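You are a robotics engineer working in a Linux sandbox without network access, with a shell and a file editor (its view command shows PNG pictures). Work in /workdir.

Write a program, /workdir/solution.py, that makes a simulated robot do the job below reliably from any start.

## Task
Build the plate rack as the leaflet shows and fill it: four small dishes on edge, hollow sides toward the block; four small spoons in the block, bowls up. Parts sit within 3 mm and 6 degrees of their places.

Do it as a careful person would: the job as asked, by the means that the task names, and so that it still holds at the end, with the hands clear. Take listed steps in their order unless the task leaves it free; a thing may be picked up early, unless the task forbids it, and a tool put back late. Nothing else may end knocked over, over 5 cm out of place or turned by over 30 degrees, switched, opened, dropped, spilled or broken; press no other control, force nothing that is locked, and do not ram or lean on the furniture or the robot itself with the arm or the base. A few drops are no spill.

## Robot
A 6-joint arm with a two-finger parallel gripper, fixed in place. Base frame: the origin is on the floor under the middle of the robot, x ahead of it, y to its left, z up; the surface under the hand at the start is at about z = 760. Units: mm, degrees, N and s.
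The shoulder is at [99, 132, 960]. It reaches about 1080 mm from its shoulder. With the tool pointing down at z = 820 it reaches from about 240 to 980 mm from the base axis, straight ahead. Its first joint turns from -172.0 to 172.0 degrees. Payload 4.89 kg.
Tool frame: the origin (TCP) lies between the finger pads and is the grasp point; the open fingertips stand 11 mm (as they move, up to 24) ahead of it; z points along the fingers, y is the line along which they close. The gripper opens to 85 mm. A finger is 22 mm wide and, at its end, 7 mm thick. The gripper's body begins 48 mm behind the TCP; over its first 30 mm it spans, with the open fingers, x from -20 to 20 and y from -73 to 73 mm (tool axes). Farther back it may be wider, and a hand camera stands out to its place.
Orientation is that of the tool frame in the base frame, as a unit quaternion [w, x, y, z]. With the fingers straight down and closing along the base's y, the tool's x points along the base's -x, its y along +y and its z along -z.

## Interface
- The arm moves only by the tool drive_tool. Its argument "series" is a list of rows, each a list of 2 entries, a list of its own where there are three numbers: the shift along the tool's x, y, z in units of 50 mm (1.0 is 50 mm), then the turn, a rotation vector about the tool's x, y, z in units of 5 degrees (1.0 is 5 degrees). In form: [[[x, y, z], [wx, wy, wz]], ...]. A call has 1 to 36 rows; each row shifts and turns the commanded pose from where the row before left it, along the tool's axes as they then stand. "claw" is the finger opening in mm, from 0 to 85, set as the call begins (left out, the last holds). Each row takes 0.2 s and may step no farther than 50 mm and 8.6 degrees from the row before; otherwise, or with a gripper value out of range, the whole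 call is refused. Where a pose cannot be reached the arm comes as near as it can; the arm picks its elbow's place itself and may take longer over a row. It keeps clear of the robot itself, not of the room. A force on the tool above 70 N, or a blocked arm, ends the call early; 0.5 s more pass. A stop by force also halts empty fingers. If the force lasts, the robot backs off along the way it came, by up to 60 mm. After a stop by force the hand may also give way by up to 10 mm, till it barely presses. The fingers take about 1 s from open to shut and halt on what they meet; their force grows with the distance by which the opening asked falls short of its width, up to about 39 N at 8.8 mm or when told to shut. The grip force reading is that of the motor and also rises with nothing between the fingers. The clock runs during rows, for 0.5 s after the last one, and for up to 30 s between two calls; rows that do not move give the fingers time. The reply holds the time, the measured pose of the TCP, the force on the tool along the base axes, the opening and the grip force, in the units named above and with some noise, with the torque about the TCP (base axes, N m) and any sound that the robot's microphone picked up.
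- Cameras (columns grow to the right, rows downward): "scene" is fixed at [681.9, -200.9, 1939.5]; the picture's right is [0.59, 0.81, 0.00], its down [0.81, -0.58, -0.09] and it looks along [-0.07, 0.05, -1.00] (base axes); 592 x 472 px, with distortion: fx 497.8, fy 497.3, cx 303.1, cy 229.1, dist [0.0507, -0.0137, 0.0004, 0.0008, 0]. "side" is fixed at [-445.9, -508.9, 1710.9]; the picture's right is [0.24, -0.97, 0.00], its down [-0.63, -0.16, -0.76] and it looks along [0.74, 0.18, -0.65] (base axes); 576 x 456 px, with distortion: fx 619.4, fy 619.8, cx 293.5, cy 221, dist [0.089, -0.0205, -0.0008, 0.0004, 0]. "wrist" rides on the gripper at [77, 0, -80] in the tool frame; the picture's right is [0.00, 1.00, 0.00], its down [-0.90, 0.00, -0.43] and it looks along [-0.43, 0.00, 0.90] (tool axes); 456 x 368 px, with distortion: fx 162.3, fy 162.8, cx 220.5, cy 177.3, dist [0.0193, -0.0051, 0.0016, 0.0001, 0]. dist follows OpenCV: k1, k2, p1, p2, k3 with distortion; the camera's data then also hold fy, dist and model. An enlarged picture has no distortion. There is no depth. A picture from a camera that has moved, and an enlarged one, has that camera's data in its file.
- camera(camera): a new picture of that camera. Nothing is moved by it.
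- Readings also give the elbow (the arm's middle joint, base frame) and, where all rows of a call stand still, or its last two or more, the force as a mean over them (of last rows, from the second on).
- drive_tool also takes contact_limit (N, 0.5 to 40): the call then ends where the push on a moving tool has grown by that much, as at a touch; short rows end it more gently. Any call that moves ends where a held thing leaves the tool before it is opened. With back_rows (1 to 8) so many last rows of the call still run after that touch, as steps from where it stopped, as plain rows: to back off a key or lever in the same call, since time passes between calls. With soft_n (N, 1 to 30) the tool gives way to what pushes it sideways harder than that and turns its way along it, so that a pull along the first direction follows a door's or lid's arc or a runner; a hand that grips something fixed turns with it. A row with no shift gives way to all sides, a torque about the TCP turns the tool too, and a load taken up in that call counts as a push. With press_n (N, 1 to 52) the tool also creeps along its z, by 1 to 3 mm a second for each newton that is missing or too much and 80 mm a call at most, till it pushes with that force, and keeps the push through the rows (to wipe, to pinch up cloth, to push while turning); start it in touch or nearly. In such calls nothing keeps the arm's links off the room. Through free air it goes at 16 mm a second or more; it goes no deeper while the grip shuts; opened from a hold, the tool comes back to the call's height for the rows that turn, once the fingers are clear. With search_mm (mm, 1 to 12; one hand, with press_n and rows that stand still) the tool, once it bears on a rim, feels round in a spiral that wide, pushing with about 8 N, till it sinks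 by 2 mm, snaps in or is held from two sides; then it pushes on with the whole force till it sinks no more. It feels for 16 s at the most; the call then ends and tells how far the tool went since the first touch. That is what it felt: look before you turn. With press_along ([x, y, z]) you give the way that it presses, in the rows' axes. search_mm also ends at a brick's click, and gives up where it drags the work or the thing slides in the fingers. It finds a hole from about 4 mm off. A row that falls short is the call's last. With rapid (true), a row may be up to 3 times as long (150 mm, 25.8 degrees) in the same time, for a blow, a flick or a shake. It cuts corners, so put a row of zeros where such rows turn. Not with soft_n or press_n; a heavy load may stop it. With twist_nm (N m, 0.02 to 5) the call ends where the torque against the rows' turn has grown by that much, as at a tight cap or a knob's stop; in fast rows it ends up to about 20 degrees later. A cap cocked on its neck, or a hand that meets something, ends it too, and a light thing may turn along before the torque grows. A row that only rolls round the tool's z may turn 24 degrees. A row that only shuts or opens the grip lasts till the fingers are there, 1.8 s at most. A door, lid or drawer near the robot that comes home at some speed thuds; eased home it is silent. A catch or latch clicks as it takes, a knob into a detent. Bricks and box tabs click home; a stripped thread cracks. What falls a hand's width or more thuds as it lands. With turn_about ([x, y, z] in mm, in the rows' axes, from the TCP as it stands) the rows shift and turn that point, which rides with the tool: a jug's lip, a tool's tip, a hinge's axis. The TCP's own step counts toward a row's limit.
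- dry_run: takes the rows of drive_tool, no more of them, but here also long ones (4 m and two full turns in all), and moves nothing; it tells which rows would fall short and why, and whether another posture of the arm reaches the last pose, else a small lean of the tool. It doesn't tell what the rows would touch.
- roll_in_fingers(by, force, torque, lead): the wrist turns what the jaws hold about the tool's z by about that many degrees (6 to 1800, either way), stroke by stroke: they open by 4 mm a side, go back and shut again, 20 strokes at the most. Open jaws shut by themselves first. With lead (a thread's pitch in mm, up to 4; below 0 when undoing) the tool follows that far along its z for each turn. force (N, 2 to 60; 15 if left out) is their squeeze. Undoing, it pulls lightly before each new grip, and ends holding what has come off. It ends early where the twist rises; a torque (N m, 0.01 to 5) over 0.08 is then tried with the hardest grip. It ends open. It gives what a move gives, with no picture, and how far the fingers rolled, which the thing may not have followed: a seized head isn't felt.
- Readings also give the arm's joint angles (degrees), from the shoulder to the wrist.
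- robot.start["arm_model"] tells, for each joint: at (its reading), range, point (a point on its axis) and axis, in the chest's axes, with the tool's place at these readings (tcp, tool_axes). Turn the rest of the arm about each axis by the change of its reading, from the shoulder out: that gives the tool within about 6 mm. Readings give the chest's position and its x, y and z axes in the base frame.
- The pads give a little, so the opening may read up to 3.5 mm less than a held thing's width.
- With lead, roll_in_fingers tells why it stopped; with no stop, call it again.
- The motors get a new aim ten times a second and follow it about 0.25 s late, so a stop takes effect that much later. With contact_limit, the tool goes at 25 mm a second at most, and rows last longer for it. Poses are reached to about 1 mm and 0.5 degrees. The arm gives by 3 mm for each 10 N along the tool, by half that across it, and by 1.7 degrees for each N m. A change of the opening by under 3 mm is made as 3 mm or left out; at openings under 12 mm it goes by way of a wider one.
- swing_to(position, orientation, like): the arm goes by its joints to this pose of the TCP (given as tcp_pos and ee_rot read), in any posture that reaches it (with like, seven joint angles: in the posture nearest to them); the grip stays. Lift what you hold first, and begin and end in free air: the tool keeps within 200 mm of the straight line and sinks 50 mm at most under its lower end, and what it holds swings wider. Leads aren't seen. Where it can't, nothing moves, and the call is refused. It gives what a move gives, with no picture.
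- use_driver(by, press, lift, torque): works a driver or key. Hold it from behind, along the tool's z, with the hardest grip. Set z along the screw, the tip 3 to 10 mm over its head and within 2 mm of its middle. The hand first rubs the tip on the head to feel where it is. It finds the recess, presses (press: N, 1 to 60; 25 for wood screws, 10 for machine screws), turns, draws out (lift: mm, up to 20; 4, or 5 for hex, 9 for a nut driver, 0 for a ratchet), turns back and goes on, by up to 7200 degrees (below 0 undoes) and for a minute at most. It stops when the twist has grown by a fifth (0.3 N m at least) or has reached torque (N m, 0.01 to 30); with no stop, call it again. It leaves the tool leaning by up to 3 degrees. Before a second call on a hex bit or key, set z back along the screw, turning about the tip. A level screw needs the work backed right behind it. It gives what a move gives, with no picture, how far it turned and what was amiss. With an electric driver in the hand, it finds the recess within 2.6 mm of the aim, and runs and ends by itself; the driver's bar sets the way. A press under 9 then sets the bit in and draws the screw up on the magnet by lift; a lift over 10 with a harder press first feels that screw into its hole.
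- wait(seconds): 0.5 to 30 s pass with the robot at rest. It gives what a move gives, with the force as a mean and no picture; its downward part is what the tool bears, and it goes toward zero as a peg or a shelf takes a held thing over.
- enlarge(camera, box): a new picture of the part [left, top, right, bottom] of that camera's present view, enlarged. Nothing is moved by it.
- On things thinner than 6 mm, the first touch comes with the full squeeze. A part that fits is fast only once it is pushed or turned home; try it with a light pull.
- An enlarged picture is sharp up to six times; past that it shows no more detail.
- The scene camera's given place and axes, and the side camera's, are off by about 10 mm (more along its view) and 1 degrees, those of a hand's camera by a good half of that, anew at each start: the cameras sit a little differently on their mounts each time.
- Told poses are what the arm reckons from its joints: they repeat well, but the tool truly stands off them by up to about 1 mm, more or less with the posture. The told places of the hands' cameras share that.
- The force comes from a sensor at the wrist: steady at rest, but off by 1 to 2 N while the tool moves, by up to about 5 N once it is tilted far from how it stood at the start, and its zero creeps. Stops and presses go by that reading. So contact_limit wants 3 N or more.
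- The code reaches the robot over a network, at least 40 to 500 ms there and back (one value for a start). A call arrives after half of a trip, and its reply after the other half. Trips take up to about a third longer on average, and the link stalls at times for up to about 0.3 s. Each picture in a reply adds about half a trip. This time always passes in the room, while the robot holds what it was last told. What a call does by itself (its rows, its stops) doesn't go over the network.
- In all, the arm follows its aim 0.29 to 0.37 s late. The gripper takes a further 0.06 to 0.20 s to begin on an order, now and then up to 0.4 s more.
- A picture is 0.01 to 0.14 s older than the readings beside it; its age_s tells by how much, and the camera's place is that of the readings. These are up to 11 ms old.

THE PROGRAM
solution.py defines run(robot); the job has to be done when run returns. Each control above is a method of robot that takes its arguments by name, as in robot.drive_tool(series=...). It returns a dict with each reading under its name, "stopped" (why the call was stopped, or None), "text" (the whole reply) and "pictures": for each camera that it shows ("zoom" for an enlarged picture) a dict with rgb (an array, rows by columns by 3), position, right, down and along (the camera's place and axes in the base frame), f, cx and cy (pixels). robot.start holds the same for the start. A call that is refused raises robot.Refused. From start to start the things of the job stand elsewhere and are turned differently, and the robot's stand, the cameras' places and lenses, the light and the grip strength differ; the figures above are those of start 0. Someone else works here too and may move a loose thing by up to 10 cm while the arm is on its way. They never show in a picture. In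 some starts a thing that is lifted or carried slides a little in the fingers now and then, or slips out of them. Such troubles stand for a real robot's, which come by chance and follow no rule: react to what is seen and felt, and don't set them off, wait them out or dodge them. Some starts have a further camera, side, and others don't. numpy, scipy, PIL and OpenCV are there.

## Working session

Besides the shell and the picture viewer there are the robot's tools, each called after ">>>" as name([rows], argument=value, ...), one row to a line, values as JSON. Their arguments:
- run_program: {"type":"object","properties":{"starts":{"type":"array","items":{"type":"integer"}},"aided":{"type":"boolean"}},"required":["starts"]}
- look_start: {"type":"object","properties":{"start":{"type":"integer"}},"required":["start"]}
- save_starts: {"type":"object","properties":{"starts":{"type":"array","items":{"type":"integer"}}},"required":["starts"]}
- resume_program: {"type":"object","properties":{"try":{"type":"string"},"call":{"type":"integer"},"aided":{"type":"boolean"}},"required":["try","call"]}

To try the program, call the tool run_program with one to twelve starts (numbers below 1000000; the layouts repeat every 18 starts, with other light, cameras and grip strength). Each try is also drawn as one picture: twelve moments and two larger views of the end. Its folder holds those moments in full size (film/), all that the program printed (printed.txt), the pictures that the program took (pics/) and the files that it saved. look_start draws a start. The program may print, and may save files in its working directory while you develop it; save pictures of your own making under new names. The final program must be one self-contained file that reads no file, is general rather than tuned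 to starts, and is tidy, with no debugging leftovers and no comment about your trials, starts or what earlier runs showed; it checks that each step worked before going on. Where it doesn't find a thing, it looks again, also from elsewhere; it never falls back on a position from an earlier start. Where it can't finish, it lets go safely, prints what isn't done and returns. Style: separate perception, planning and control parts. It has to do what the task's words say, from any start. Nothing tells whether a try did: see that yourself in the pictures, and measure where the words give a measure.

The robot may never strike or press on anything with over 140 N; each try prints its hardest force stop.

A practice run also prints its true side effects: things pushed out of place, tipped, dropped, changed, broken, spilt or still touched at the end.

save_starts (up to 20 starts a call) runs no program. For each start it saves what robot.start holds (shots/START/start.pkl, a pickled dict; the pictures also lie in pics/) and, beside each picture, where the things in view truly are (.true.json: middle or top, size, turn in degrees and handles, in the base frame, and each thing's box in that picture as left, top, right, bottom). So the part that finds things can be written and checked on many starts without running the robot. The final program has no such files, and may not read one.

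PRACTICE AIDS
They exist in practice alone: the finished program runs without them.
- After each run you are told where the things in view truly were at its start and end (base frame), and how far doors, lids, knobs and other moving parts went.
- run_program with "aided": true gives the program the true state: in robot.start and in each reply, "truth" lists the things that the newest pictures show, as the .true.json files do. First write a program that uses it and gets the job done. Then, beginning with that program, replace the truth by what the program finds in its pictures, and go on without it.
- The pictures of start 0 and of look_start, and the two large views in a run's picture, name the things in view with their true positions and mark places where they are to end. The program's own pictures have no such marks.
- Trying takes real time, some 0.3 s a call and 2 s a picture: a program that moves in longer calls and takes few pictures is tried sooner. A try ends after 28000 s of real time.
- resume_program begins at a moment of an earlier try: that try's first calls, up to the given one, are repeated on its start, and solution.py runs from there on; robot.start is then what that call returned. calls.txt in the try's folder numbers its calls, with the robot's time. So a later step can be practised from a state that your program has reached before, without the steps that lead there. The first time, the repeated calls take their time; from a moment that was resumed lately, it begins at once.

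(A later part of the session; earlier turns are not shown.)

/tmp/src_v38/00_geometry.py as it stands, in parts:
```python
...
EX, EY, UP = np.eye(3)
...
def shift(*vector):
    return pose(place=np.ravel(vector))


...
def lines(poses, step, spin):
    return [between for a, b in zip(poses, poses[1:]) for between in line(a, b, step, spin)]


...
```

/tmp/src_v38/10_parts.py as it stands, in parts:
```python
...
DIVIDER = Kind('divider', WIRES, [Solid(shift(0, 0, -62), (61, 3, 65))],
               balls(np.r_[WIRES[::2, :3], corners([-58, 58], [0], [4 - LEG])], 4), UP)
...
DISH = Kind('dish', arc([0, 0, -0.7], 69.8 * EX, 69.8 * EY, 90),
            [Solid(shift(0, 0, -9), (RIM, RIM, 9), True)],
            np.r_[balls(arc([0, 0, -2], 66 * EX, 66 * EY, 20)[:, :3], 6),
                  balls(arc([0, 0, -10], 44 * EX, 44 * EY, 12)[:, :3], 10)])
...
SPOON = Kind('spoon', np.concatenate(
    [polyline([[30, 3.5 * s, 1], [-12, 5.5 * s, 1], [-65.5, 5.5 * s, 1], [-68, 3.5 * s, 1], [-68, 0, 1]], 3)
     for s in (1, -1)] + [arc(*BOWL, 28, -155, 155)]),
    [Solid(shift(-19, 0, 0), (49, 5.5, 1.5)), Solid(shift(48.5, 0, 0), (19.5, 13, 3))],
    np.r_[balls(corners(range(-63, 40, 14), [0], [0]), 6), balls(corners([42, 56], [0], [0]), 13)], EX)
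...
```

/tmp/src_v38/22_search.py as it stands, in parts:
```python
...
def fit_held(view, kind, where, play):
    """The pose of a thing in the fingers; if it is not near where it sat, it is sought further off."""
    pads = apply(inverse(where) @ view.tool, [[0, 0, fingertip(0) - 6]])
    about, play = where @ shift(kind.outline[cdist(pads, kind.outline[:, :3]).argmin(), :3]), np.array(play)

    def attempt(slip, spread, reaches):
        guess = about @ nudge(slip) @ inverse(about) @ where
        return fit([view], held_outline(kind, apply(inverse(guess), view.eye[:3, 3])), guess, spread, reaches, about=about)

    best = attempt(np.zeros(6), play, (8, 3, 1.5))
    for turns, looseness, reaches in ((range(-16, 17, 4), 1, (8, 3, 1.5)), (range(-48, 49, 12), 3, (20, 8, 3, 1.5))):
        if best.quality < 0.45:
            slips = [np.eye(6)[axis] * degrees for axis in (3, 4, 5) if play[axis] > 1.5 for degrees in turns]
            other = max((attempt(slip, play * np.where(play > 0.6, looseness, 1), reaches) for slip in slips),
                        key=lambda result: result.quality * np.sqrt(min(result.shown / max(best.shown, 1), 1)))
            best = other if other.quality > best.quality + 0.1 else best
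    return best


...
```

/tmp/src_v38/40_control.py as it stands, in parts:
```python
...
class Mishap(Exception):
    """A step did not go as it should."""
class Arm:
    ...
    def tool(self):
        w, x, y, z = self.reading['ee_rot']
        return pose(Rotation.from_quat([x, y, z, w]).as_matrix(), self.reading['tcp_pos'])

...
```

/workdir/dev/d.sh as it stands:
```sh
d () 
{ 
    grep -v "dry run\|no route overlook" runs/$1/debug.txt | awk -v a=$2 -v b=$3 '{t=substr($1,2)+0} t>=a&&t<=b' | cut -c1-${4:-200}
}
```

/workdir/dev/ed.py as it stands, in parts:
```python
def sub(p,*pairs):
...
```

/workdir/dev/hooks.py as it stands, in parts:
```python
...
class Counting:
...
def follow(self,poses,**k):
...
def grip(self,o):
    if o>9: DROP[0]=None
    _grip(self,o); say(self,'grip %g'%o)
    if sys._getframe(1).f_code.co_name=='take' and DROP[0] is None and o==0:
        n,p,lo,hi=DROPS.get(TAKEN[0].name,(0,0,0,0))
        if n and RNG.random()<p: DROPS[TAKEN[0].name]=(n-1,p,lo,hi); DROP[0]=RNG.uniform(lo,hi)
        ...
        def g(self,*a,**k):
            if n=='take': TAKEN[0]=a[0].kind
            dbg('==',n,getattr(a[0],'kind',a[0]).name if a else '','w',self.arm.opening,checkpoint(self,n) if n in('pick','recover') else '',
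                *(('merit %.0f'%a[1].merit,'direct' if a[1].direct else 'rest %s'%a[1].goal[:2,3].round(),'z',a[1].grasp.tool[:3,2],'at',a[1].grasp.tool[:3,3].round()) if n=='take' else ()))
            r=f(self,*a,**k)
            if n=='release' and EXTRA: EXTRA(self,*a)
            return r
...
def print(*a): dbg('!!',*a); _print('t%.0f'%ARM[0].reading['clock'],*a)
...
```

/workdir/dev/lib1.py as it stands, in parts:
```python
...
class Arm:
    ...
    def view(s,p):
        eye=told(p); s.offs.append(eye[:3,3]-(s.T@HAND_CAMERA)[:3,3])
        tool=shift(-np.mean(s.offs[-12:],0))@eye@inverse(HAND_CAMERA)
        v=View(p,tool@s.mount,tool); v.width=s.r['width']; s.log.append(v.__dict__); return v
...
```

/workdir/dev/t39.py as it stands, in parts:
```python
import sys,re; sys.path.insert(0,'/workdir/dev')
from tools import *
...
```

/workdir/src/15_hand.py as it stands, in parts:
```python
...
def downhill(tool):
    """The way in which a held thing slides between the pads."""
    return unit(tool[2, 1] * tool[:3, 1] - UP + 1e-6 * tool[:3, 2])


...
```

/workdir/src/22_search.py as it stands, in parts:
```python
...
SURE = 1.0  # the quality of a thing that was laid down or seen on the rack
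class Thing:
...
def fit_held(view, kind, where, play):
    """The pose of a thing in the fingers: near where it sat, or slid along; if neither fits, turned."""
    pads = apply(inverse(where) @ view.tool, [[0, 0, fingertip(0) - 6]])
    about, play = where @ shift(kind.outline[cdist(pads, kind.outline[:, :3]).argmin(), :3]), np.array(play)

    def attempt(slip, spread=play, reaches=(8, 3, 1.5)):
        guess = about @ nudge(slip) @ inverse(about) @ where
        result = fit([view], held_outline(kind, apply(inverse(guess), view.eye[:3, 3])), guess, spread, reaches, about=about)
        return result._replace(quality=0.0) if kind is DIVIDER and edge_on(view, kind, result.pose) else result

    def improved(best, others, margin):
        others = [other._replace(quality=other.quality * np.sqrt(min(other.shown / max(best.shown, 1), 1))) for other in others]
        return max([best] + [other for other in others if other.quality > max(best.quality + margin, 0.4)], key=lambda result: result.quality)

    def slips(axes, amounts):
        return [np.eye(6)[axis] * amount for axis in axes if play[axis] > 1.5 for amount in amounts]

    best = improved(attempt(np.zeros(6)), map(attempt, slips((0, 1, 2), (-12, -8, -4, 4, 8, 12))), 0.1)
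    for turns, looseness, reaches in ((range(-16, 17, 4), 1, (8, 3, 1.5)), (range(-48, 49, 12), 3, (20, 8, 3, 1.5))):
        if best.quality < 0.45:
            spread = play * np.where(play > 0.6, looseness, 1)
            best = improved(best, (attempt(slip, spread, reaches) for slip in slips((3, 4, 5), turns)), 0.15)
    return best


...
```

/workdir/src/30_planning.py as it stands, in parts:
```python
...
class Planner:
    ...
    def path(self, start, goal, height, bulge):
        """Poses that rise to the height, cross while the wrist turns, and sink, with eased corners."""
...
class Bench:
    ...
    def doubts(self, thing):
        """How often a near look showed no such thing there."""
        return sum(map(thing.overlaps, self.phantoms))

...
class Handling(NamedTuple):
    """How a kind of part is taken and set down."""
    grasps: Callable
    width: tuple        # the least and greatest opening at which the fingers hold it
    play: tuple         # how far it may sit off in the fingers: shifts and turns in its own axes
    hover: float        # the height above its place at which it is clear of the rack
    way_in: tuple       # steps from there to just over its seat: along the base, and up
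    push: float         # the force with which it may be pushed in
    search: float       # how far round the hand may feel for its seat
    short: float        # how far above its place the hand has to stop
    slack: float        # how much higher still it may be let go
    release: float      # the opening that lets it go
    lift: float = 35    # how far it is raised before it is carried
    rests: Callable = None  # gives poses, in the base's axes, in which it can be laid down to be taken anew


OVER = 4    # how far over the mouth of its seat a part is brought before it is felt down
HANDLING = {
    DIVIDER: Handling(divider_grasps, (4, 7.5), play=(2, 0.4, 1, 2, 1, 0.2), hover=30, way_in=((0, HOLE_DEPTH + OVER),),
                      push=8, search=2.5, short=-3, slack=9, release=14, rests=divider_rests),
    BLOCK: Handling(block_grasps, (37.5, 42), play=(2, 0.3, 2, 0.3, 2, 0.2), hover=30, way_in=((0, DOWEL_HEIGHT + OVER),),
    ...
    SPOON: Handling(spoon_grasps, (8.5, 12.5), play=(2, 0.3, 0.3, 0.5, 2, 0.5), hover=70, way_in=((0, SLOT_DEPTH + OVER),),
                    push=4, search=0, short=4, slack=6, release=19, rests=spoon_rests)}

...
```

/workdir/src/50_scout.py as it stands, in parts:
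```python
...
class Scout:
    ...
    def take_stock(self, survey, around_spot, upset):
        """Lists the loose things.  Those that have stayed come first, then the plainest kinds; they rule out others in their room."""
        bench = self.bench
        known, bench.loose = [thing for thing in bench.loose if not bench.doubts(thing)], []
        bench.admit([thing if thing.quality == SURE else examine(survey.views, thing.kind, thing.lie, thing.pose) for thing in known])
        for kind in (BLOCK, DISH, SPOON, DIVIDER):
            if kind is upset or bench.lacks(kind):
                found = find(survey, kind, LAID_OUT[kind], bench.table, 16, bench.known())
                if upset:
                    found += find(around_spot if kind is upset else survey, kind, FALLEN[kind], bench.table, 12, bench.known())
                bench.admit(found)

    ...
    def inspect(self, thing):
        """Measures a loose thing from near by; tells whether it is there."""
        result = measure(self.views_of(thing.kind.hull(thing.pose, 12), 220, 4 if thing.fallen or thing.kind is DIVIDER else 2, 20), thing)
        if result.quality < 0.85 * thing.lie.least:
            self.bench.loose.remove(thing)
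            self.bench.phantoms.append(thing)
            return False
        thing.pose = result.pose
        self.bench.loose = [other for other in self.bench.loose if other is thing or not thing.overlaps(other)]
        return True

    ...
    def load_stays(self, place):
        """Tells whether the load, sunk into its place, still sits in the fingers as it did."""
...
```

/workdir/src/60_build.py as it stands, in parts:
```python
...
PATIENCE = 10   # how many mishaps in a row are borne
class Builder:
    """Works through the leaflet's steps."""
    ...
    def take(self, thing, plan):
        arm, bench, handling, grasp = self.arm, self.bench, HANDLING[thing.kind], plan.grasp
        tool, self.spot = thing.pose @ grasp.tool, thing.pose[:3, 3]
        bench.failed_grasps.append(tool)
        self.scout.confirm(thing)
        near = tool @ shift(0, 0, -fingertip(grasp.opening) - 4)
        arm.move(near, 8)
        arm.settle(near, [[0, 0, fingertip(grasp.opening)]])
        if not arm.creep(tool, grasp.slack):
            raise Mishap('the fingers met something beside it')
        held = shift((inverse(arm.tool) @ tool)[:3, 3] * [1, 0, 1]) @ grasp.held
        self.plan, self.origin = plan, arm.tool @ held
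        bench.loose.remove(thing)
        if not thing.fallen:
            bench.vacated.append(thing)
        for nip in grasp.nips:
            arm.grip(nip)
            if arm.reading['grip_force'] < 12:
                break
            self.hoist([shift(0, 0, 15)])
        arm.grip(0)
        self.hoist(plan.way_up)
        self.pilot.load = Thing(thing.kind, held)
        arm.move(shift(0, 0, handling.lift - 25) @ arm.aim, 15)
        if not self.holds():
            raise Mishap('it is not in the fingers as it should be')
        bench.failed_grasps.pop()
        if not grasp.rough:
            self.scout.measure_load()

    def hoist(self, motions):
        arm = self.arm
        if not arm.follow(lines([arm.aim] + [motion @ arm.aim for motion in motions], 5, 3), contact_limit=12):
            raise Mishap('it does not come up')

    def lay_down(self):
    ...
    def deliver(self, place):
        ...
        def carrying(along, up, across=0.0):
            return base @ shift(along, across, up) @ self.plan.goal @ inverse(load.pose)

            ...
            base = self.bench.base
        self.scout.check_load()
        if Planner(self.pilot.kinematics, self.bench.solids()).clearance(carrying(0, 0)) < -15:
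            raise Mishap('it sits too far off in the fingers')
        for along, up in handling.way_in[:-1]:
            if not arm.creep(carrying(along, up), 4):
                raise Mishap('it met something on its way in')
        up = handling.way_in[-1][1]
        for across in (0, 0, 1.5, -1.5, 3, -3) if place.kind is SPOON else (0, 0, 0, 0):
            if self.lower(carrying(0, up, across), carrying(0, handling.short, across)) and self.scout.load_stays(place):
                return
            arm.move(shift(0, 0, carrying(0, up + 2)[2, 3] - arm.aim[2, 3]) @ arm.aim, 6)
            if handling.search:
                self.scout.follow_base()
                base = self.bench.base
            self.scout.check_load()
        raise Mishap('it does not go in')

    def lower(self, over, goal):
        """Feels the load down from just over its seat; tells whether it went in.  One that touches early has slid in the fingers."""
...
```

View /workdir/pics/a.png

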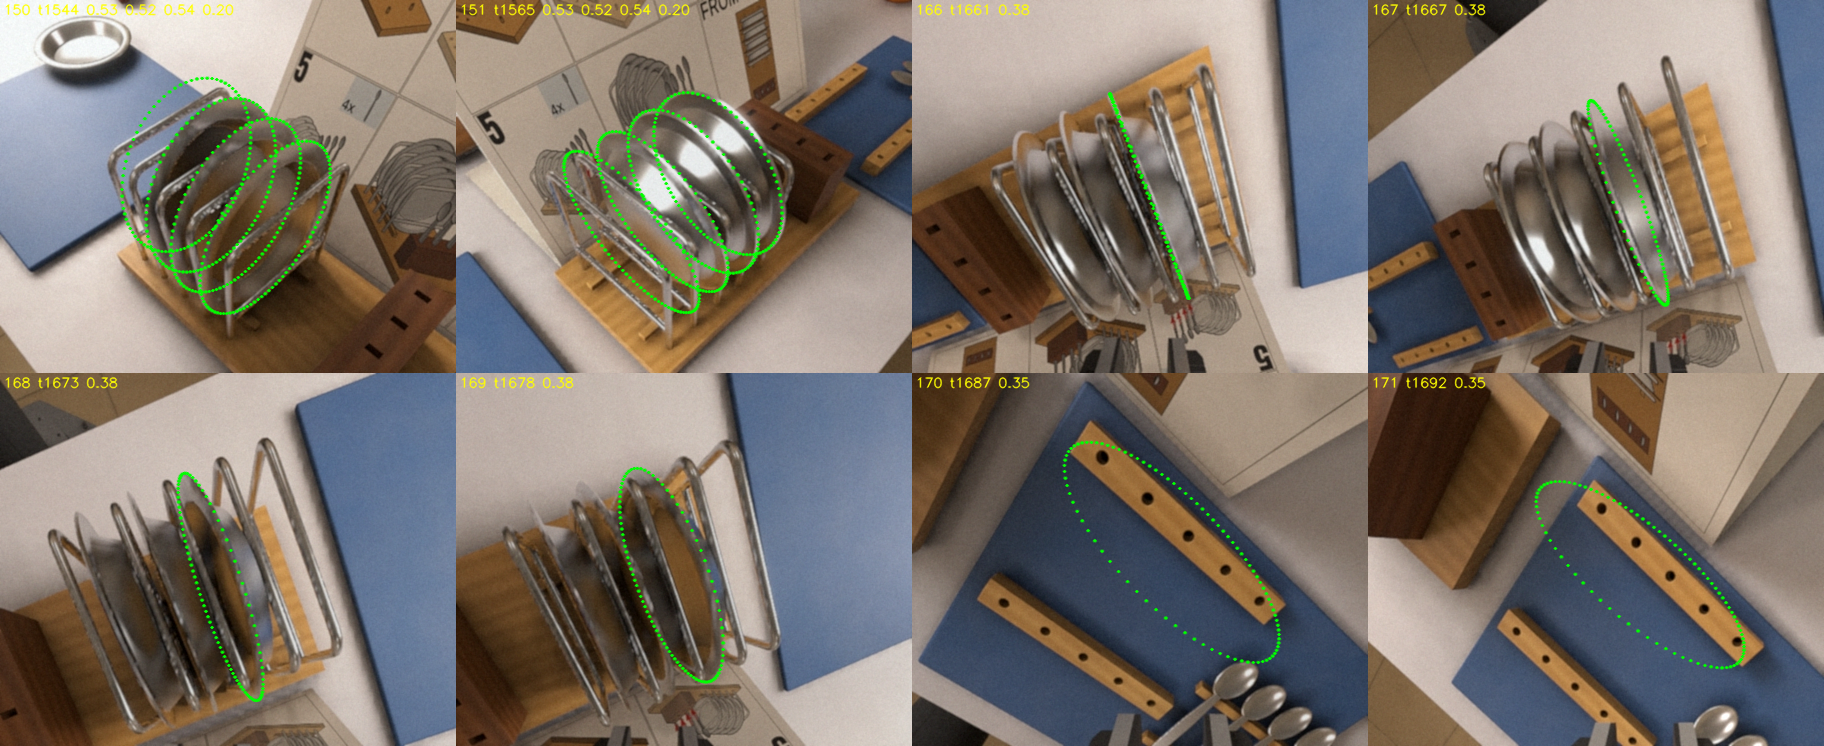

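```bash
cd /workdir; source dev/d.sh; d 041_start42 690 1000 200; echo; grep -A22 "== take spoon" runs/041_start22/debug.txt | grep -v "fit fit_rack\|confirm\|inspect\|== pick" | cut -c1-150
```

```text
t701   review block [99, 100] x 0.83
t701 == pick dish w 60.5 #6
t714   fit inspect dish [101, 102] q0.84 n180 [ 0. -0.  1.] [1. 1. 0.] [647. -44. 786.] tilt 0
t718 == take dish w 16.4  merit 22 direct z [ 0.08 -0.74 -0.67] at [-8. 77. 11.]
t718   fit confirm dish [103] q0.84 n76 [-0.23  0.35 -0.22] [-0.62 -0.15 -0.  ]
t726   creep True [ 0.47 -0.63 -0.48] F [-1.6, 2.5, -4.0]
t728 grip 7.5 [639.5  32.3 797.3] F [-1.77, 3.06, -1.91] w 10.1 g 22.4  
t730   stop {'contact_limit': 12} [639.3  32.  811.3] F [-1.1, 2.7, -5.2] w 7.9 g 0.0 stopped in row 3: the held thing left the tool; th 
t730 !! Dish: it does not come up.
t730 == recover dish w 7.9 #7
t733 grip 17.9 [639.3  32.  811.3] F [-1.38, 2.4, -4.97] w 18.0 g 0.5  
t760   fit fit_rack 256 [107] q0.71 n256 [0.04 0.18 0.  ] [ 0.    0.   -0.08]
t760   fit fit_rack 256 [108] q0.60 n256 [-0.2   0.25  0.  ] [ 0.    0.   -0.04]
t784   review dish [109, 110] ---- 0.22 0.25 0.23 0.32
t842   stock 8s dis 0.81(764,72,785) dis 0.78(796,-207,785) spo 0.82(212,-498,779) spo 0.81(189,-520,779) dis 0.74(938,-47,783) spo 0.79(167,-543,779) spo 0.79(144,-565,778) dis* 0.84(646,-43,785) dis
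t842   truth (765,74,777) tilt 0 (647,-44,777) tilt 0 (938,-47,777) tilt 0 (798,-208,777) tilt 0
t842 == pick dish w 85.1 #8
t865   fit inspect dish* [125, 126, 127, 128] q0.75 n360 [-1.  0.  0.] [ 0. -2.  0.] [647. -44. 786.] tilt 1
t871 == take dish w 15.7  merit 21 direct z [-0.73  0.15 -0.67] at [ 75. -16.  11.]
t872   fit confirm dish [129] q0.94 n76 [0.8  0.35 0.13] [-0.19  1.03 -0.  ]
t881   creep True [-0.2  -0.3  -0.15] F [-4.2, 2.5, -3.7]
t883 grip 7.5 [589.4   7.  797.5] F [-4.58, 2.89, -1.94] w 10.1 g 16.4  
t888 grip 4.4 [589.8   6.7 812.6] F [-3.74, 2.29, -2.49] w 7.9 g 19.0  
t891 grip 0 [589.6   6.7 827.3] F [-3.54, 2.19, -3.18] w 6.5 g 19.1  
t896   load [130] q0.67 [ 0.03 -0.07  0.26] [0.19 0.3  0.91]
t896 == deliver dish w 2.0 
t904   fit fit_rack 256 [131] q0.67 n256 [ 0.14 -0.2   0.  ] [0.   0.   0.02]
t905   load [132] q0.51 [-0.03  0.07 -0.14] [-0.34 -0.33 -0.95]
t908   creep True [1.5  0.03 0.11] F [-0.9, 0.4, -0.2]
t911   creep True [1.6  0.13 0.61] F [-0.4, 0.1, 0.0]
t913   creep True [ 1.81 -0.14  0.61] F [-0.6, 0.2, -0.5]
t921   creep True [ 0.95 -0.59 -0.09] F [-0.6, 0.0, -0.4]
t923   creep True [ 1.05 -0.86 -0.59] F [-0.9, -0.3, -0.5]
t930   creep True [ 0.25 -0.26  4.31] F [-0.4, 0.2, 0.8]
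t930 == release dish w 2.0 
t932 grip 12.5 [ 520.2 -258.3  934. ] F [-0.36, 0.39, 0.77] w 12.8 g 0.0  
t958   review dish [133, 134] x--- 0.65 0.22 0.24 0.32
t958 == pick dish w 12.8 #9
t984   fit inspect dish* [135, 136, 137, 138] q0.23 n360 [-9. -0.  5.] [-6.  4.  0.] [816.  94. 835.] tilt 68
t996   fit inspect dish [139, 140] q0.78 n180 [ 1. -0.  1.] [ 1.  2. -0.] [ 797. -208.  786.] tilt 1

t1497 == take spoon w 19.9  merit 22 direct z [-0.77  0.   -0.64] at [11.  0. 17.]
t1503   creep True [ 1.2  -0.21 -0.17] F [3.2, -4.5, 0.1]
t1505 grip 0 [ 362.5 -577.5  795.8] F [3.17, -4.51, 0.23] w 10.1 g 42.8  
t1509   load [153] q0.88 [-10.51   0.59   0.06] [-0.    0.44 -0.92]
t1509 == deliver spoon w 10.1 
t1517   fit sight_slots 128 [154] q0.80 n96 [-0.33  0.54  0.  ] [ 0.    0.   -0.23]
t1518   load [155] q0.83 [-0.69 -0.34 -0.04] [ 0.   -0.87 -0.49]
t1522   creep True [ 0.39 -0.36  0.67] F [-0.5, 3.8, 1.7]
t1530   creep True [-0.11 -0.06 -0.73] F [0.0, 3.9, 1.4]
t1531   fit load_stays 30 [156] q0.90 n30 [ 0.16  0.09 -0.  ] [-0.01 -0.04 -0.34]
t1531 == release spoon w 10.1 
t1534 grip 19 [ 603.7 -423.5  879.2] F [-0.08, 4.03, 1.39] w 18.7 g 0.1  
t1559   review spoon [157, 158] ---x 0.11 0.11 0.21 0.61
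t1576 !! SLIDE made spoon 6.3
t1576 == take spoon w 18.7  merit 25 direct z [-0.77  0.   -0.64] at [ 6.  0. 17.]
t1581   creep True [ 0.45 -0.51  0.31] F [2.8, -5.0, -0.5]
t1584 grip 0 [ 335.8 -596.9  797.1] F [2.69, -4.81, -0.37] w 10.5 g 43.4  
t1588   load [162] q0.89 [-5.78  0.46 -0.06] [ 0.03 -0.27 -0.46]
t1588 == deliver spoon w 10.5 
t1597   fit sight_slots 128 [163] q0.72 n128 [-0.3   0.49  0.  ] [ 0.    0.   -0.21]
t1598   load [164] q0.74 [-0.1  -0.17 -0.02] [ 0.01  0.02 -0.41]
t1601   creep True [ 0.33  0.53 -0.44] F [-0.2, 3.4, 1.3]
t1611   creep True [ 0.13 -0.77 -0.64] F [-0.5, 3.4, 1.8]
t1612   fit load_stays 30 [165] q0.81 n30 [-0.39 -0.25  0.11] [-0.01 -0.15 -0.22]
t1612 == release spoon w 10.5 
t1614 grip 19 [ 583.4 -401.8  873.7] F [-0.42, 3.53, 1.97] w 19.1 g 0.0  
t1639   review spoon [166, 167] --xx 0.10 0.11 0.61 0.62
t1656 !! SLIDE made spoon 8.5
t1656 == take spoon w 19.1  merit 20 direct z [-0.71  0.   -0.71] at [ 7.  0. 18.]
t1662   creep True [ 0.77 -0.5   0.45] F [2.6, -4.1, 0.0]
t1664 grip 0 [ 313.7 -619.7  798.7] F [3.07, -4.68, 0.19] w 10.5 g 42.5  
t1668   load [171] q0.82 [-7.27  0.48 -0.07] [-0.01 -0.21 -0.68]
t1668 == deliver spoon w 10.5 
t1677   fit sight_slots 128 [172] q0.64 n128 [-0.29  0.33  0.  ] [ 0.    0.   -0.23]
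t1678   load [173] q0.81 [-0.9  -0.36  0.  ] [ 0.   -1.28 -0.47]
t1682   creep True [0.38 0.47 0.11] F [0.1, 4.0, 1.7]
t1689   creep True [0.38 0.37 0.41] F [-0.4, 3.4, 1.5]
t1690   fit load_stays 30 [174] q0.77 n30 [ 0.14 -0.08  0.09] [-0.02 -0.14 -0.29]
t1690 == release spoon w 10.5 
t1692 grip 19 [ 562.6 -377.1  876. ] F [-0.3, 3.61, 1.46] w 18.7 g 0.0  
t1718   review spoon [175, 176] -xxx 0.11 0.57 0.59 0.61
t1739 !! SLIDE made spoon 11.6
t1739 == take spoon w 18.7  merit 7 direct z [-0.71  0.   -0.71] at [10.  0. 18.]
t1745   creep True [ 0.05 -0.29  0.19] F [2.6, -4.1, 0.2]
t1748 grip 0 [ 293.  -645.3  797.8] F [2.53, -4.21, 0.33] w 10.1 g 43.0  
t1752   load [180] q0.84 [-11.74   0.48   0.02] [ 0.    0.17 -0.42]
t1752 == deliver spoon w 10.1 
t1761   fit sight_slots 128 [181] q0.54 n128 [-0.22  0.63  0.  ] [ 0.    0.   -0.23]
t1762   load [182] q0.86 [-0.61  0.45 -0.04] [-0.01 -0.4   0.63]
t1766   creep True [0.15 0.63 0.57] F [-0.6, 3.9, 2.1]
t1775   creep True [ 0.05 -0.17 -1.03] F [-0.7, 3.9, 1.1]
t1776   fit load_stays 30 [183] q0.88 n30 [ 0.15  0.07 -0.01] [-0.02  0.06  0.34]
t1776 == release spoon w 10.1 
t1778 grip 19 [ 541.4 -356.3  877.8] F [-0.6, 4.2, 1.37] w 18.7 g 0.0  
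t1803   review spoon [184, 185] xxxx 0.71 0.55 0.61 0.58
```

```bash
cd /workdir; cp -r src /tmp/src_v41; cat dev/ed.py; cat > /tmp/e.py <<'E'
import sys; sys.path.insert(0,'/workdir/dev')
from ed import sub
sub('/workdir/src/22_search.py',
("""    def slips(axes, amounts):
        return [np.eye(6)[axis] * amount for axis in axes if play[axis] > 1.5 for amount in amounts]

    best = improved(attempt(np.zeros(6)), map(attempt, slips((0, 1, 2), (-12, -8, -4, 4, 8, 12))), 0.1)
""","""    ways = [] if kind is DISH else [EX, -EX] if kind is SPOON else [downhill(view.tool) @ where[:3, :3]]
    best = improved(attempt(np.zeros(6)), (attempt(np.r_[length * way, 0, 0, 0]) for way in ways for length in (4, 8, 12)), 0.1)
"""),
("""            best = improved(best, (attempt(slip, spread, reaches) for slip in slips((3, 4, 5), turns)), 0.15)
""","""            slips = [np.eye(6)[axis] * degrees for axis in (3, 4, 5) if play[axis] > 1.5 for degrees in turns]
            best = improved(best, (attempt(slip, spread, reaches) for slip in slips), 0.15)
"""))
sub('/workdir/src/30_planning.py',
("""    lift: float = 35    # how far it is raised before it is carried
""","""    lift: float = 35    # how far it is raised before it is carried
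    tries: tuple = ((0, 0),) * 4    # how far off its seat, along and across the base, it is felt down each time
"""),
("""HANDLING = {
    DIVIDER: Handling(divider_grasps, (4, 7.5),""","""HANDLING = {
    DIVIDER: Handling(divider_grasps, (4, 6.7),"""),
("""short=-3, slack=9, release=14, rests=divider_rests),""","""short=-3, slack=6, release=14, rests=divider_rests,
                      tries=((0, 0), (9, 0), (0, 0), (0, 0), (0, 0))),"""),
("""short=4, slack=6, release=19, rests=spoon_rests)}""","""short=4, slack=6, release=19, rests=spoon_rests,
                    tries=((0, 0), (0, 0), (0, 1.5), (0, -1.5), (0, 3), (0, -3)))}"""))
sub('/workdir/src/50_scout.py',
("""        known, bench.loose = [thing for thing in bench.loose if not bench.doubts(thing)], []
""","""        known, bench.loose = [thing for thing in bench.loose if thing.quality == SURE or not bench.doubts(thing)], []
"""),
("""        if result.quality < 0.85 * thing.lie.least:""","""        if result.quality < thing.lie.least * (0.6 if thing.quality == SURE else 0.85):"""))
sub('/workdir/src/60_build.py',
("""            self.hoist([shift(0, 0, 15)])
        arm.grip(0)
        self.hoist(plan.way_up)
""","""            self.hoist([shift(0, 0, 15)])
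        arm.grip(0)
        if not self.hoist(plan.way_up):
            raise Mishap('it does not come up')
"""),
("""        if not arm.follow(lines([arm.aim] + [motion @ arm.aim for motion in motions], 5, 3), contact_limit=12):
            raise Mishap('it does not come up')
""","""        return arm.follow(lines([arm.aim] + [motion @ arm.aim for motion in motions], 5, 3), contact_limit=12)
"""),
("""        for across in (0, 0, 1.5, -1.5, 3, -3) if place.kind is SPOON else (0, 0, 0, 0):
            if self.lower(carrying(0, up, across), carrying(0, handling.short, across)) and self.scout.load_stays(place):
""","""        for along, across in handling.tries:
            if self.lower(carrying(along, up, across), carrying(along, handling.short, across)) and self.scout.load_stays(place):
"""))
E
python3 /tmp/e.py; grep -n "def lower" -A22 src/60_build.py | head -5; cat dev/x5.py; cat dev/x4.py
```

```text
def sub(p,*pairs):
    p='/workdir/'+p; s=open(p).read()
    for a,b in pairs:
        if isinstance(a,tuple):
            i=s.index(a[0]); j=s.index(a[1],i) if a[1] else len(s); s=s[:i]+b+s[j:]
        else:
            assert s.count(a)==1,(p,a,s.count(a)); s=s.replace(a,b)
    open(p,'w').write(s)
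201:    def lower(self, over, goal):
202-        """Feels the load down from just over its seat; tells whether it went in.  One that touches early has slid in the fingers."""
203-        arm, load, handling = self.arm, self.pilot.load, HANDLING[self.pilot.load.kind]
204-        arm.creep(over)
205-        if arm.tool[2, 3] < over[2, 3] + 2:

DROPS={'divider':(1,0.35,50,380),'block':(1,0.15,30,300),'dish':(1,0.3,30,520),'spoon':(1,0.35,40,450)}; SKIP=True; PATIENCE=4

DROPS={'divider':(2,0.3,15,420),'block':(1,0.35,15,300),'dish':(2,0.5,10,520),'spoon':(2,0.5,10,480)}; SKIP=True; PATIENCE=3Traceback (most recent call last):
  File "/tmp/e.py", line 3, in <module>
    sub('/workdir/src/22_search.py',
    ~~~^^^^^^^^^^^^^^^^^^^^^^^^^^^^^
    ("""    def slips(axes, amounts):
    ^^^^^^^^^^^^^^^^^^^^^^^^^^^^^^^^^
    ...<8 lines>...
                best = improved(best, (attempt(slip, spread, reaches) for slip in slips), 0.15)
                ^^^^^^^^^^^^^^^^^^^^^^^^^^^^^^^^^^^^^^^^^^^^^^^^^^^^^^^^^^^^^^^^^^^^^^^^^^^^^^^
    """))
    ^^^^^
  File "/workdir/dev/ed.py", line 2, in sub
    p='/workdir/'+p; s=open(p).read()
                       ~~~~^^^
FileNotFoundError: [Errno 2] No such file or directory: '/workdir//workdir/src/22_search.py'
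```

```bash
cd /workdir; sed -i "s#sub('/workdir/src#sub('src#" /tmp/e.py; python3 /tmp/e.py; cat > /tmp/e2.py <<'E'
import sys; sys.path.insert(0,'/workdir/dev')
from ed import sub
sub('src/60_build.py',
("""            if self.lower(carrying(along, up, across), carrying(along, handling.short, across)) and self.scout.load_stays(place):
                return
""","""            sunk = self.lower(carrying(along, up, across), carrying(along, handling.short, across))
            if sunk and not along and self.scout.load_stays(place):
                return
"""))
sub('src/30_planning.py',
("""    tries: tuple = ((0, 0),) * 4    # how far off its seat, along and across the base, it is felt down each time
""","""    tries: tuple = ((0, 0),) * 4    # offsets along and across the base; one along it only feels how low the part hangs
"""))
E
python3 /tmp/e2.py; sed -n 165,222p src/60_build.py
cat > dev/x10.py <<'E'

_t=Builder.take
def take(self,thing,plan):
    if thing.kind is DIVIDER and not thing.fallen and RNG.random()<0.8:
        s=RNG.uniform(4,13); g=plan.grasp; print('SLIDE made',thing.kind.name,round(s,1))
        plan=plan._replace(grasp=g._replace(tool=g.tool@shift(0,0,-s)))
    _t(self,thing,plan)
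Builder.take=take
SKIP=True; PATIENCE=4; ONLY=['divider']
E
bash dev/mk.sh dev/x10.py
```

```text
                self.scout.check_load()
        self.arm.creep(shift(0, 0, -3) @ rest @ inverse(load.pose), push=4)
        self.let_go(self.plan.grasp.opening)
        self.bench.loose.append(Thing(load.kind, rest, FALLEN[load.kind], SURE))

    def deliver(self, place):
        arm, load, handling, base = self.arm, self.pilot.load, HANDLING[place.kind], self.bench.base

        def carrying(along, up, across=0.0):
            return base @ shift(along, across, up) @ self.plan.goal @ inverse(load.pose)

        along, up = handling.way_in[0]
        if not self.pilot.go(carrying(along, handling.hover)):
            raise Mishap('no way was found to carry it')
        if place.kind is SPOON:
            base = self.scout.sight_slots()
        else:
            self.scout.follow_base(3 if place.kind is DISH else 0)
            base = self.bench.base
        self.scout.check_load()
        if Planner(self.pilot.kinematics, self.bench.solids()).clearance(carrying(0, 0)) < -15:
            raise Mishap('it sits too far off in the fingers')
        for along, up in handling.way_in[:-1]:
            if not arm.creep(carrying(along, up), 4):
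                raise Mishap('it met something on its way in')
        up = handling.way_in[-1][1]
        for along, across in handling.tries:
            sunk = self.lower(carrying(along, up, across), carrying(along, handling.short, across))
            if sunk and not along and self.scout.load_stays(place):
                return
            arm.move(shift(0, 0, carrying(0, up + 2)[2, 3] - arm.aim[2, 3]) @ arm.aim, 6)
            if handling.search:
                self.scout.follow_base()
                base = self.bench.base
            self.scout.check_load()
        raise Mishap('it does not go in')

    def lower(self, over, goal):
        """Feels the load down from just over its seat; tells whether it went in.  One that touches early has slid in the fingers."""
        arm, load, handling = self.arm, self.pilot.load, HANDLING[self.pilot.load.kind]
        arm.creep(over)
        if arm.tool[2, 3] < over[2, 3] + 2:
            hull = load.kind.hull(load.pose)
            arm.settle(over, hull[np.argsort(apply(over, hull)[:, 2])[:4]])
            if not arm.creep(goal, handling.slack, handling.push) and handling.search:
                arm.search(handling.search, handling.push)
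        if not self.holds():
            raise Mishap('it has left the fingers')
        early, down = arm.tool[2, 3] - over[2, 3] + OVER, downhill(arm.tool)
        if early > 20:
            raise Mishap('it met something on its way in')
        if early > 2 and down[2] < -0.3:
            load.pose = inverse(arm.tool) @ shift(min(early / -down[2], 15) * down) @ arm.tool @ load.pose
        return apart(arm.tool, goal)[0] < handling.slack

    def release(self, place):
        bench = self.bench
        self.let_go(HANDLING[place.kind].release)
```

>>> run_program(starts=[22,32,40,42,39,43])

```text
start 22: the program ran to its end; ended at 711 s after 474 calls; force stops 0; side effects: none; picture: runs/042_start22/film.png
truly, at the start (base frame, mm): plate rack base middle [650.0, -340.0, 776.0], turned -135.0 degrees; wire divider middle [500.0, -490.0, 833.0], turned -135.0 degrees; wire divider middle [477.0, -513.0, 833.0], turned -135.0 degrees; wire divider middle [454.0, -536.0, 833.0], turned -135.0 degrees; wire divider middle [432.0, -558.0, 833.0], turned -135.0 degrees; wire divider middle [409.0, -581.0, 833.0], turned -135.0 degrees; small steel dish middle [926.0, 21.0, 777.0], turned 43.0 degrees; small steel dish middle [804.0, -92.0, 777.0], turned 43.0 degrees; small steel dish middle [1085.0, -74.0, 777.0], turned -145.0 degrees; small steel dish middle [957.0, -231.0, 777.0], turned 52.0 degrees; spoon block middle [491.0, -296.0, 790.0], turned 101.0 degrees; small steel spoon middle [353.0, -570.0, 778.0], turned -135.0 degrees; small steel spoon middle [331.0, -593.0, 778.0], turned -135.0 degrees; small steel spoon middle [308.0, -615.0, 778.0], turned -135.0 degrees; small steel spoon middle [286.0, -638.0, 778.0], turned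 -135.0 degrees
truly, at the end (base frame, mm): plate rack base middle [657.0, -344.0, 776.0], turned -132.0 degrees; wire divider middle [739.0, -253.0, 831.0], turned -132.0 degrees; wire divider middle [721.0, -273.0, 831.0], turned -132.0 degrees; wire divider middle [701.0, -295.0, 831.0], turned -132.0 degrees; wire divider middle [681.0, -318.0, 831.0], turned -132.0 degrees; wire divider middle [659.0, -341.0, 831.0], turned -132.0 degrees; small steel dish middle [926.0, 21.0, 777.0], turned 43.0 degrees; small steel dish middle [804.0, -92.0, 777.0], turned 43.0 degrees; small steel dish middle [1085.0, -74.0, 777.0], turned -145.0 degrees; small steel dish middle [957.0, -231.0, 777.0], turned 52.0 degrees; spoon block middle [491.0, -296.0, 790.0], turned 101.0 degrees; small steel spoon middle [353.0, -570.0, 778.0], turned -135.0 degrees; small steel spoon middle [331.0, -593.0, 778.0], turned -135.0 degrees; small steel spoon middle [308.0, -615.0, 778.0], turned -135.0 degrees; small steel spoon middle [286.0, -638.0, 778.0], turned -135.0 degrees; large blue board middle [921.0, -97.0, 764.0], turned -137.0 degrees
t161 SLIDE made divider 9.4
t362 SLIDE made divider 4.6
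t469 SLIDE made divider 12.9
t645 SLIDE made divider 11.4

start 32: the program ran to its end; ended at 784 s after 475 calls; force stops 0; side effects: none; picture: runs/042_start32/film.png
truly, at the start (base frame, mm): plate rack base middle [571.0, -263.0, 776.0], turned -138.0 degrees; wire divider middle [429.0, -420.0, 833.0], turned -135.0 degrees; wire divider middle [406.0, -442.0, 833.0], turned -135.0 degrees; wire divider middle [384.0, -465.0, 833.0], turned -135.0 degrees; wire divider middle [361.0, -487.0, 833.0], turned -135.0 degrees; wire divider middle [338.0, -510.0, 833.0], turned -135.0 degrees; small steel dish middle [825.0, 89.0, 777.0], turned 49.0 degrees; small steel dish middle [717.0, -37.0, 777.0], turned 49.0 degrees; small steel dish middle [1008.0, 22.0, 777.0], turned -136.0 degrees; small steel dish middle [843.0, -145.0, 777.0], turned 49.0 degrees; spoon block middle [332.0, -323.0, 798.0], turned -40.0 degrees; small steel spoon middle [283.0, -499.0, 778.0], turned -135.0 degrees; small steel spoon middle [260.0, -522.0, 778.0], turned -135.0 degrees; small steel spoon middle [238.0, -545.0, 778.0], turned -135.0 degrees; small steel spoon middle [215.0, -567.0, 778.0], turned -135.0 degrees; small blue board middle [315.0, -477.0, 771.0], turned -135.0 degrees
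truly, at the end (base frame, mm): plate rack base middle [567.0, -264.0, 776.0], turned -143.0 degrees; wire divider middle [665.0, -190.0, 831.0], turned -143.0 degrees; wire divider middle [645.0, -205.0, 831.0], turned -143.0 degrees; wire divider middle [617.0, -226.0, 831.0], turned -143.0 degrees; wire divider middle [595.0, -243.0, 831.0], turned -143.0 degrees; wire divider middle [571.0, -261.0, 831.0], turned -143.0 degrees; small steel dish middle [825.0, 89.0, 777.0], turned 49.0 degrees; small steel dish middle [717.0, -37.0, 777.0], turned 49.0 degrees; small steel dish middle [1008.0, 22.0, 777.0], turned -136.0 degrees; small steel dish middle [843.0, -145.0, 777.0], turned 49.0 degrees; spoon block middle [332.0, -323.0, 798.0], turned -40.0 degrees; small steel spoon middle [283.0, -499.0, 778.0], turned -135.0 degrees; small steel spoon middle [260.0, -522.0, 778.0], turned -135.0 degrees; small steel spoon middle [238.0, -545.0, 778.0], turned -135.0 degrees; small steel spoon middle [215.0, -567.0, 778.0], turned -135.0 degrees; large blue board middle [834.0, -28.0, 764.0], turned -131.0 degrees
t288 SLIDE made divider 11.8
t432 SLIDE made divider 9.6
t719 SLIDE made divider 9.6

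start 40: the program ran to its end; ended at 971 s after 501 calls; force stops 0; side effects: none; picture: runs/042_start40/film.png
truly, at the start (base frame, mm): plate rack base middle [651.0, -339.0, 776.0], turned -135.0 degrees; wire divider middle [500.0, -490.0, 833.0], turned -135.0 degrees; wire divider middle [477.0, -513.0, 833.0], turned -135.0 degrees; wire divider middle [454.0, -536.0, 833.0], turned -135.0 degrees; wire divider middle [432.0, -558.0, 833.0], turned -135.0 degrees; wire divider middle [409.0, -581.0, 833.0], turned -135.0 degrees; small steel dish middle [926.0, 21.0, 777.0], turned 43.0 degrees; small steel dish middle [804.0, -92.0, 777.0], turned 43.0 degrees; small steel dish middle [1085.0, -74.0, 777.0], turned -145.0 degrees; small steel dish middle [957.0, -231.0, 777.0], turned 52.0 degrees; spoon block middle [491.0, -296.0, 790.0], turned 101.0 degrees; small steel spoon middle [354.0, -570.0, 778.0], turned -135.0 degrees; small steel spoon middle [331.0, -593.0, 778.0], turned -135.0 degrees; small steel spoon middle [308.0, -615.0, 778.0], turned -135.0 degrees; small steel spoon middle [286.0, -638.0, 778.0], turned -135.0 degrees; large blue board middle [921.0, -96.0, 764.0], turned -137.0 degrees
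truly, at the end (base frame, mm): plate rack base middle [652.0, -341.0, 776.0], turned -135.0 degrees; wire divider middle [740.0, -252.0, 831.0], turned -135.0 degrees; wire divider middle [721.0, -272.0, 831.0], turned -135.0 degrees; wire divider middle [698.0, -295.0, 831.0], turned -135.0 degrees; wire divider middle [674.0, -318.0, 831.0], turned -135.0 degrees; wire divider middle [654.0, -339.0, 831.0], turned -135.0 degrees; small steel dish middle [926.0, 21.0, 777.0], turned 43.0 degrees; small steel dish middle [804.0, -92.0, 777.0], turned 43.0 degrees; small steel dish middle [1085.0, -74.0, 777.0], turned -145.0 degrees; small steel dish middle [957.0, -231.0, 777.0], turned 52.0 degrees; spoon block middle [491.0, -296.0, 790.0], turned 101.0 degrees; small steel spoon middle [354.0, -570.0, 778.0], turned -135.0 degrees; small steel spoon middle [331.0, -593.0, 778.0], turned -135.0 degrees; small steel spoon middle [308.0, -615.0, 778.0], turned -135.0 degrees; small steel spoon middle [286.0, -638.0, 778.0], turned -135.0 degrees; large blue board middle [921.0, -96.0, 764.0], turned -137.0 degrees
t220 SLIDE made divider 12.2
t386 SLIDE made divider 10.9
t555 SLIDE made divider 7.1
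t598 Divider: it has left the fingers.
t853 SLIDE made divider 5.7

start 42: the program ran to its end; ended at 658 s after 471 calls; force stops 0; side effects: none; picture: runs/042_start42/film.png
truly, at the start (base frame, mm): plate rack base middle [509.0, -269.0, 776.0], turned -135.0 degrees; wire divider middle [358.0, -420.0, 833.0], turned -135.0 degrees; wire divider middle [336.0, -442.0, 833.0], turned -135.0 degrees; wire divider middle [313.0, -465.0, 833.0], turned -135.0 degrees; wire divider middle [290.0, -487.0, 833.0], turned -135.0 degrees; wire divider middle [268.0, -510.0, 833.0], turned -135.0 degrees; small steel dish middle [765.0, 74.0, 777.0], turned 45.0 degrees; small steel dish middle [648.0, -44.0, 777.0], turned 45.0 degrees; small steel dish middle [938.0, -47.0, 777.0], turned 80.0 degrees; small steel dish middle [798.0, -208.0, 777.0], turned -124.0 degrees; spoon block middle [344.0, -240.0, 790.0], turned 110.0 degrees; small steel spoon middle [212.0, -499.0, 778.0], turned -135.0 degrees; small steel spoon middle [190.0, -522.0, 778.0], turned -135.0 degrees; small steel spoon middle [167.0, -545.0, 778.0], turned -135.0 degrees; small steel spoon middle [144.0, -567.0, 778.0], turned -135.0 degrees; small blue board middle [244.0, -477.0, 771.0], turned -135.0 degrees
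truly, at the end (base frame, mm): plate rack base middle [507.0, -271.0, 776.0], turned -138.0 degrees; wire divider middle [597.0, -189.0, 831.0], turned -138.0 degrees; wire divider middle [577.0, -207.0, 831.0], turned -138.0 degrees; wire divider middle [557.0, -225.0, 831.0], turned -138.0 degrees; wire divider middle [535.0, -245.0, 831.0], turned -138.0 degrees; wire divider middle [511.0, -267.0, 831.0], turned -138.0 degrees; small steel dish middle [765.0, 74.0, 777.0], turned 45.0 degrees; small steel dish middle [648.0, -44.0, 777.0], turned 45.0 degrees; small steel dish middle [938.0, -47.0, 777.0], turned 80.0 degrees; small steel dish middle [798.0, -208.0, 777.0], turned -124.0 degrees; spoon block middle [344.0, -240.0, 790.0], turned 110.0 degrees; small steel spoon middle [212.0, -499.0, 778.0], turned -135.0 degrees; small steel spoon middle [190.0, -522.0, 778.0], turned -135.0 degrees; small steel spoon middle [167.0, -545.0, 778.0], turned -135.0 degrees; small steel spoon middle [144.0, -567.0, 778.0], turned -135.0 degrees; large blue board middle [765.0, -44.0, 764.0], turned -135.0 degrees
t323 SLIDE made divider 12.4
t399 SLIDE made divider 6.0
t563 SLIDE made divider 9.8

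start 39: the program ran to its end; ended at 723 s after 539 calls; force stops 0; side effects: none; picture: runs/042_start39/film.png
truly, at the start (base frame, mm): plate rack base middle [544.0, -233.0, 776.0], turned -135.0 degrees; wire divider middle [394.0, -384.0, 833.0], turned -135.0 degrees; wire divider middle [371.0, -407.0, 833.0], turned -135.0 degrees; wire divider middle [348.0, -429.0, 833.0], turned -135.0 degrees; wire divider middle [326.0, -452.0, 833.0], turned -135.0 degrees; wire divider middle [303.0, -475.0, 833.0], turned -135.0 degrees; small steel dish middle [811.0, 118.0, 777.0], turned 46.0 degrees; small steel dish middle [696.0, -1.0, 777.0], turned 46.0 degrees; small steel dish middle [986.0, -35.0, 777.0], turned -113.0 degrees; small steel dish middle [838.0, -145.0, 777.0], turned 53.0 degrees; spoon block middle [342.0, -253.0, 796.0], turned -66.0 degrees; small steel spoon middle [248.0, -464.0, 778.0], turned -135.0 degrees; small steel spoon middle [225.0, -487.0, 778.0], turned -135.0 degrees; small steel spoon middle [202.0, -509.0, 778.0], turned -135.0 degrees; small steel spoon middle [180.0, -532.0, 778.0], turned -135.0 degrees; plate rack leaflet middle [626.0, -413.0, 893.0], turned -135.0 degrees
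truly, at the end (base frame, mm): plate rack base middle [546.0, -232.0, 776.0], turned -135.0 degrees; wire divider middle [636.0, -142.0, 831.0], turned -135.0 degrees; wire divider middle [613.0, -165.0, 831.0], turned -135.0 degrees; wire divider middle [592.0, -186.0, 831.0], turned -135.0 degrees; wire divider middle [570.0, -207.0, 831.0], turned -135.0 degrees; wire divider middle [548.0, -230.0, 831.0], turned -135.0 degrees; small steel dish middle [811.0, 118.0, 777.0], turned 46.0 degrees; small steel dish middle [696.0, -1.0, 777.0], turned 46.0 degrees; small steel dish middle [986.0, -35.0, 777.0], turned -113.0 degrees; small steel dish middle [838.0, -145.0, 777.0], turned 53.0 degrees; spoon block middle [342.0, -253.0, 796.0], turned -66.0 degrees; small steel spoon middle [248.0, -464.0, 778.0], turned -135.0 degrees; small steel spoon middle [225.0, -487.0, 778.0], turned -135.0 degrees; small steel spoon middle [202.0, -509.0, 778.0], turned -135.0 degrees; small steel spoon middle [180.0, -532.0, 778.0], turned -135.0 degrees; large blue board middle [813.0, 1.0, 764.0], turned -134.0 degrees
t158 SLIDE made divider 11.3
t273 SLIDE made divider 6.3
t512 SLIDE made divider 12.7
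t627 SLIDE made divider 8.0

start 43: the program ran to its end; ended at 711 s after 435 calls; force stops 0; side effects: none; picture: runs/042_start43/film.png
truly, at the start (base frame, mm): plate rack base middle [580.0, -269.0, 776.0], turned -135.0 degrees; wire divider middle [429.0, -420.0, 833.0], turned -135.0 degrees; wire divider middle [406.0, -442.0, 833.0], turned -135.0 degrees; wire divider middle [384.0, -465.0, 833.0], turned -135.0 degrees; wire divider middle [361.0, -487.0, 833.0], turned -135.0 degrees; wire divider middle [338.0, -510.0, 833.0], turned -135.0 degrees; small steel dish middle [852.0, 81.0, 777.0], turned 40.0 degrees; small steel dish middle [724.0, -25.0, 777.0], turned 40.0 degrees; small steel dish middle [1025.0, -78.0, 777.0], turned -34.0 degrees; small steel dish middle [831.0, -153.0, 777.0], turned 40.0 degrees; spoon block middle [315.0, -332.0, 798.0], turned -64.0 degrees; small steel spoon middle [283.0, -499.0, 778.0], turned -135.0 degrees; small steel spoon middle [260.0, -522.0, 778.0], turned -135.0 degrees; small steel spoon middle [238.0, -545.0, 778.0], turned -135.0 degrees; small steel spoon middle [215.0, -567.0, 778.0], turned -135.0 degrees; large blue board middle [841.0, -36.0, 764.0], turned -140.0 degrees
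truly, at the end (base frame, mm): plate rack base middle [583.0, -266.0, 776.0], turned -134.0 degrees; wire divider middle [668.0, -178.0, 831.0], turned -134.0 degrees; wire divider middle [650.0, -198.0, 831.0], turned -134.0 degrees; wire divider middle [629.0, -219.0, 831.0], turned -134.0 degrees; wire divider middle [606.0, -243.0, 831.0], turned -134.0 degrees; wire divider middle [587.0, -263.0, 831.0], turned -134.0 degrees; small steel dish middle [852.0, 81.0, 777.0], turned 40.0 degrees; small steel dish middle [724.0, -25.0, 777.0], turned 40.0 degrees; small steel dish middle [1025.0, -78.0, 777.0], turned -34.0 degrees; small steel dish middle [831.0, -153.0, 777.0], turned 40.0 degrees; spoon block middle [315.0, -332.0, 798.0], turned -64.0 degrees; small steel spoon middle [283.0, -499.0, 778.0], turned -135.0 degrees; small steel spoon middle [260.0, -522.0, 778.0], turned -135.0 degrees; small steel spoon middle [238.0, -545.0, 778.0], turned -135.0 degrees; small steel spoon middle [215.0, -567.0, 778.0], turned -135.0 degrees; large blue board middle [841.0, -36.0, 764.0], turned -140.0 degrees
t183 SLIDE made divider 5.3
t297 SLIDE made divider 11.0
t388 SLIDE made divider 9.3
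t501 SLIDE made divider 8.7
```

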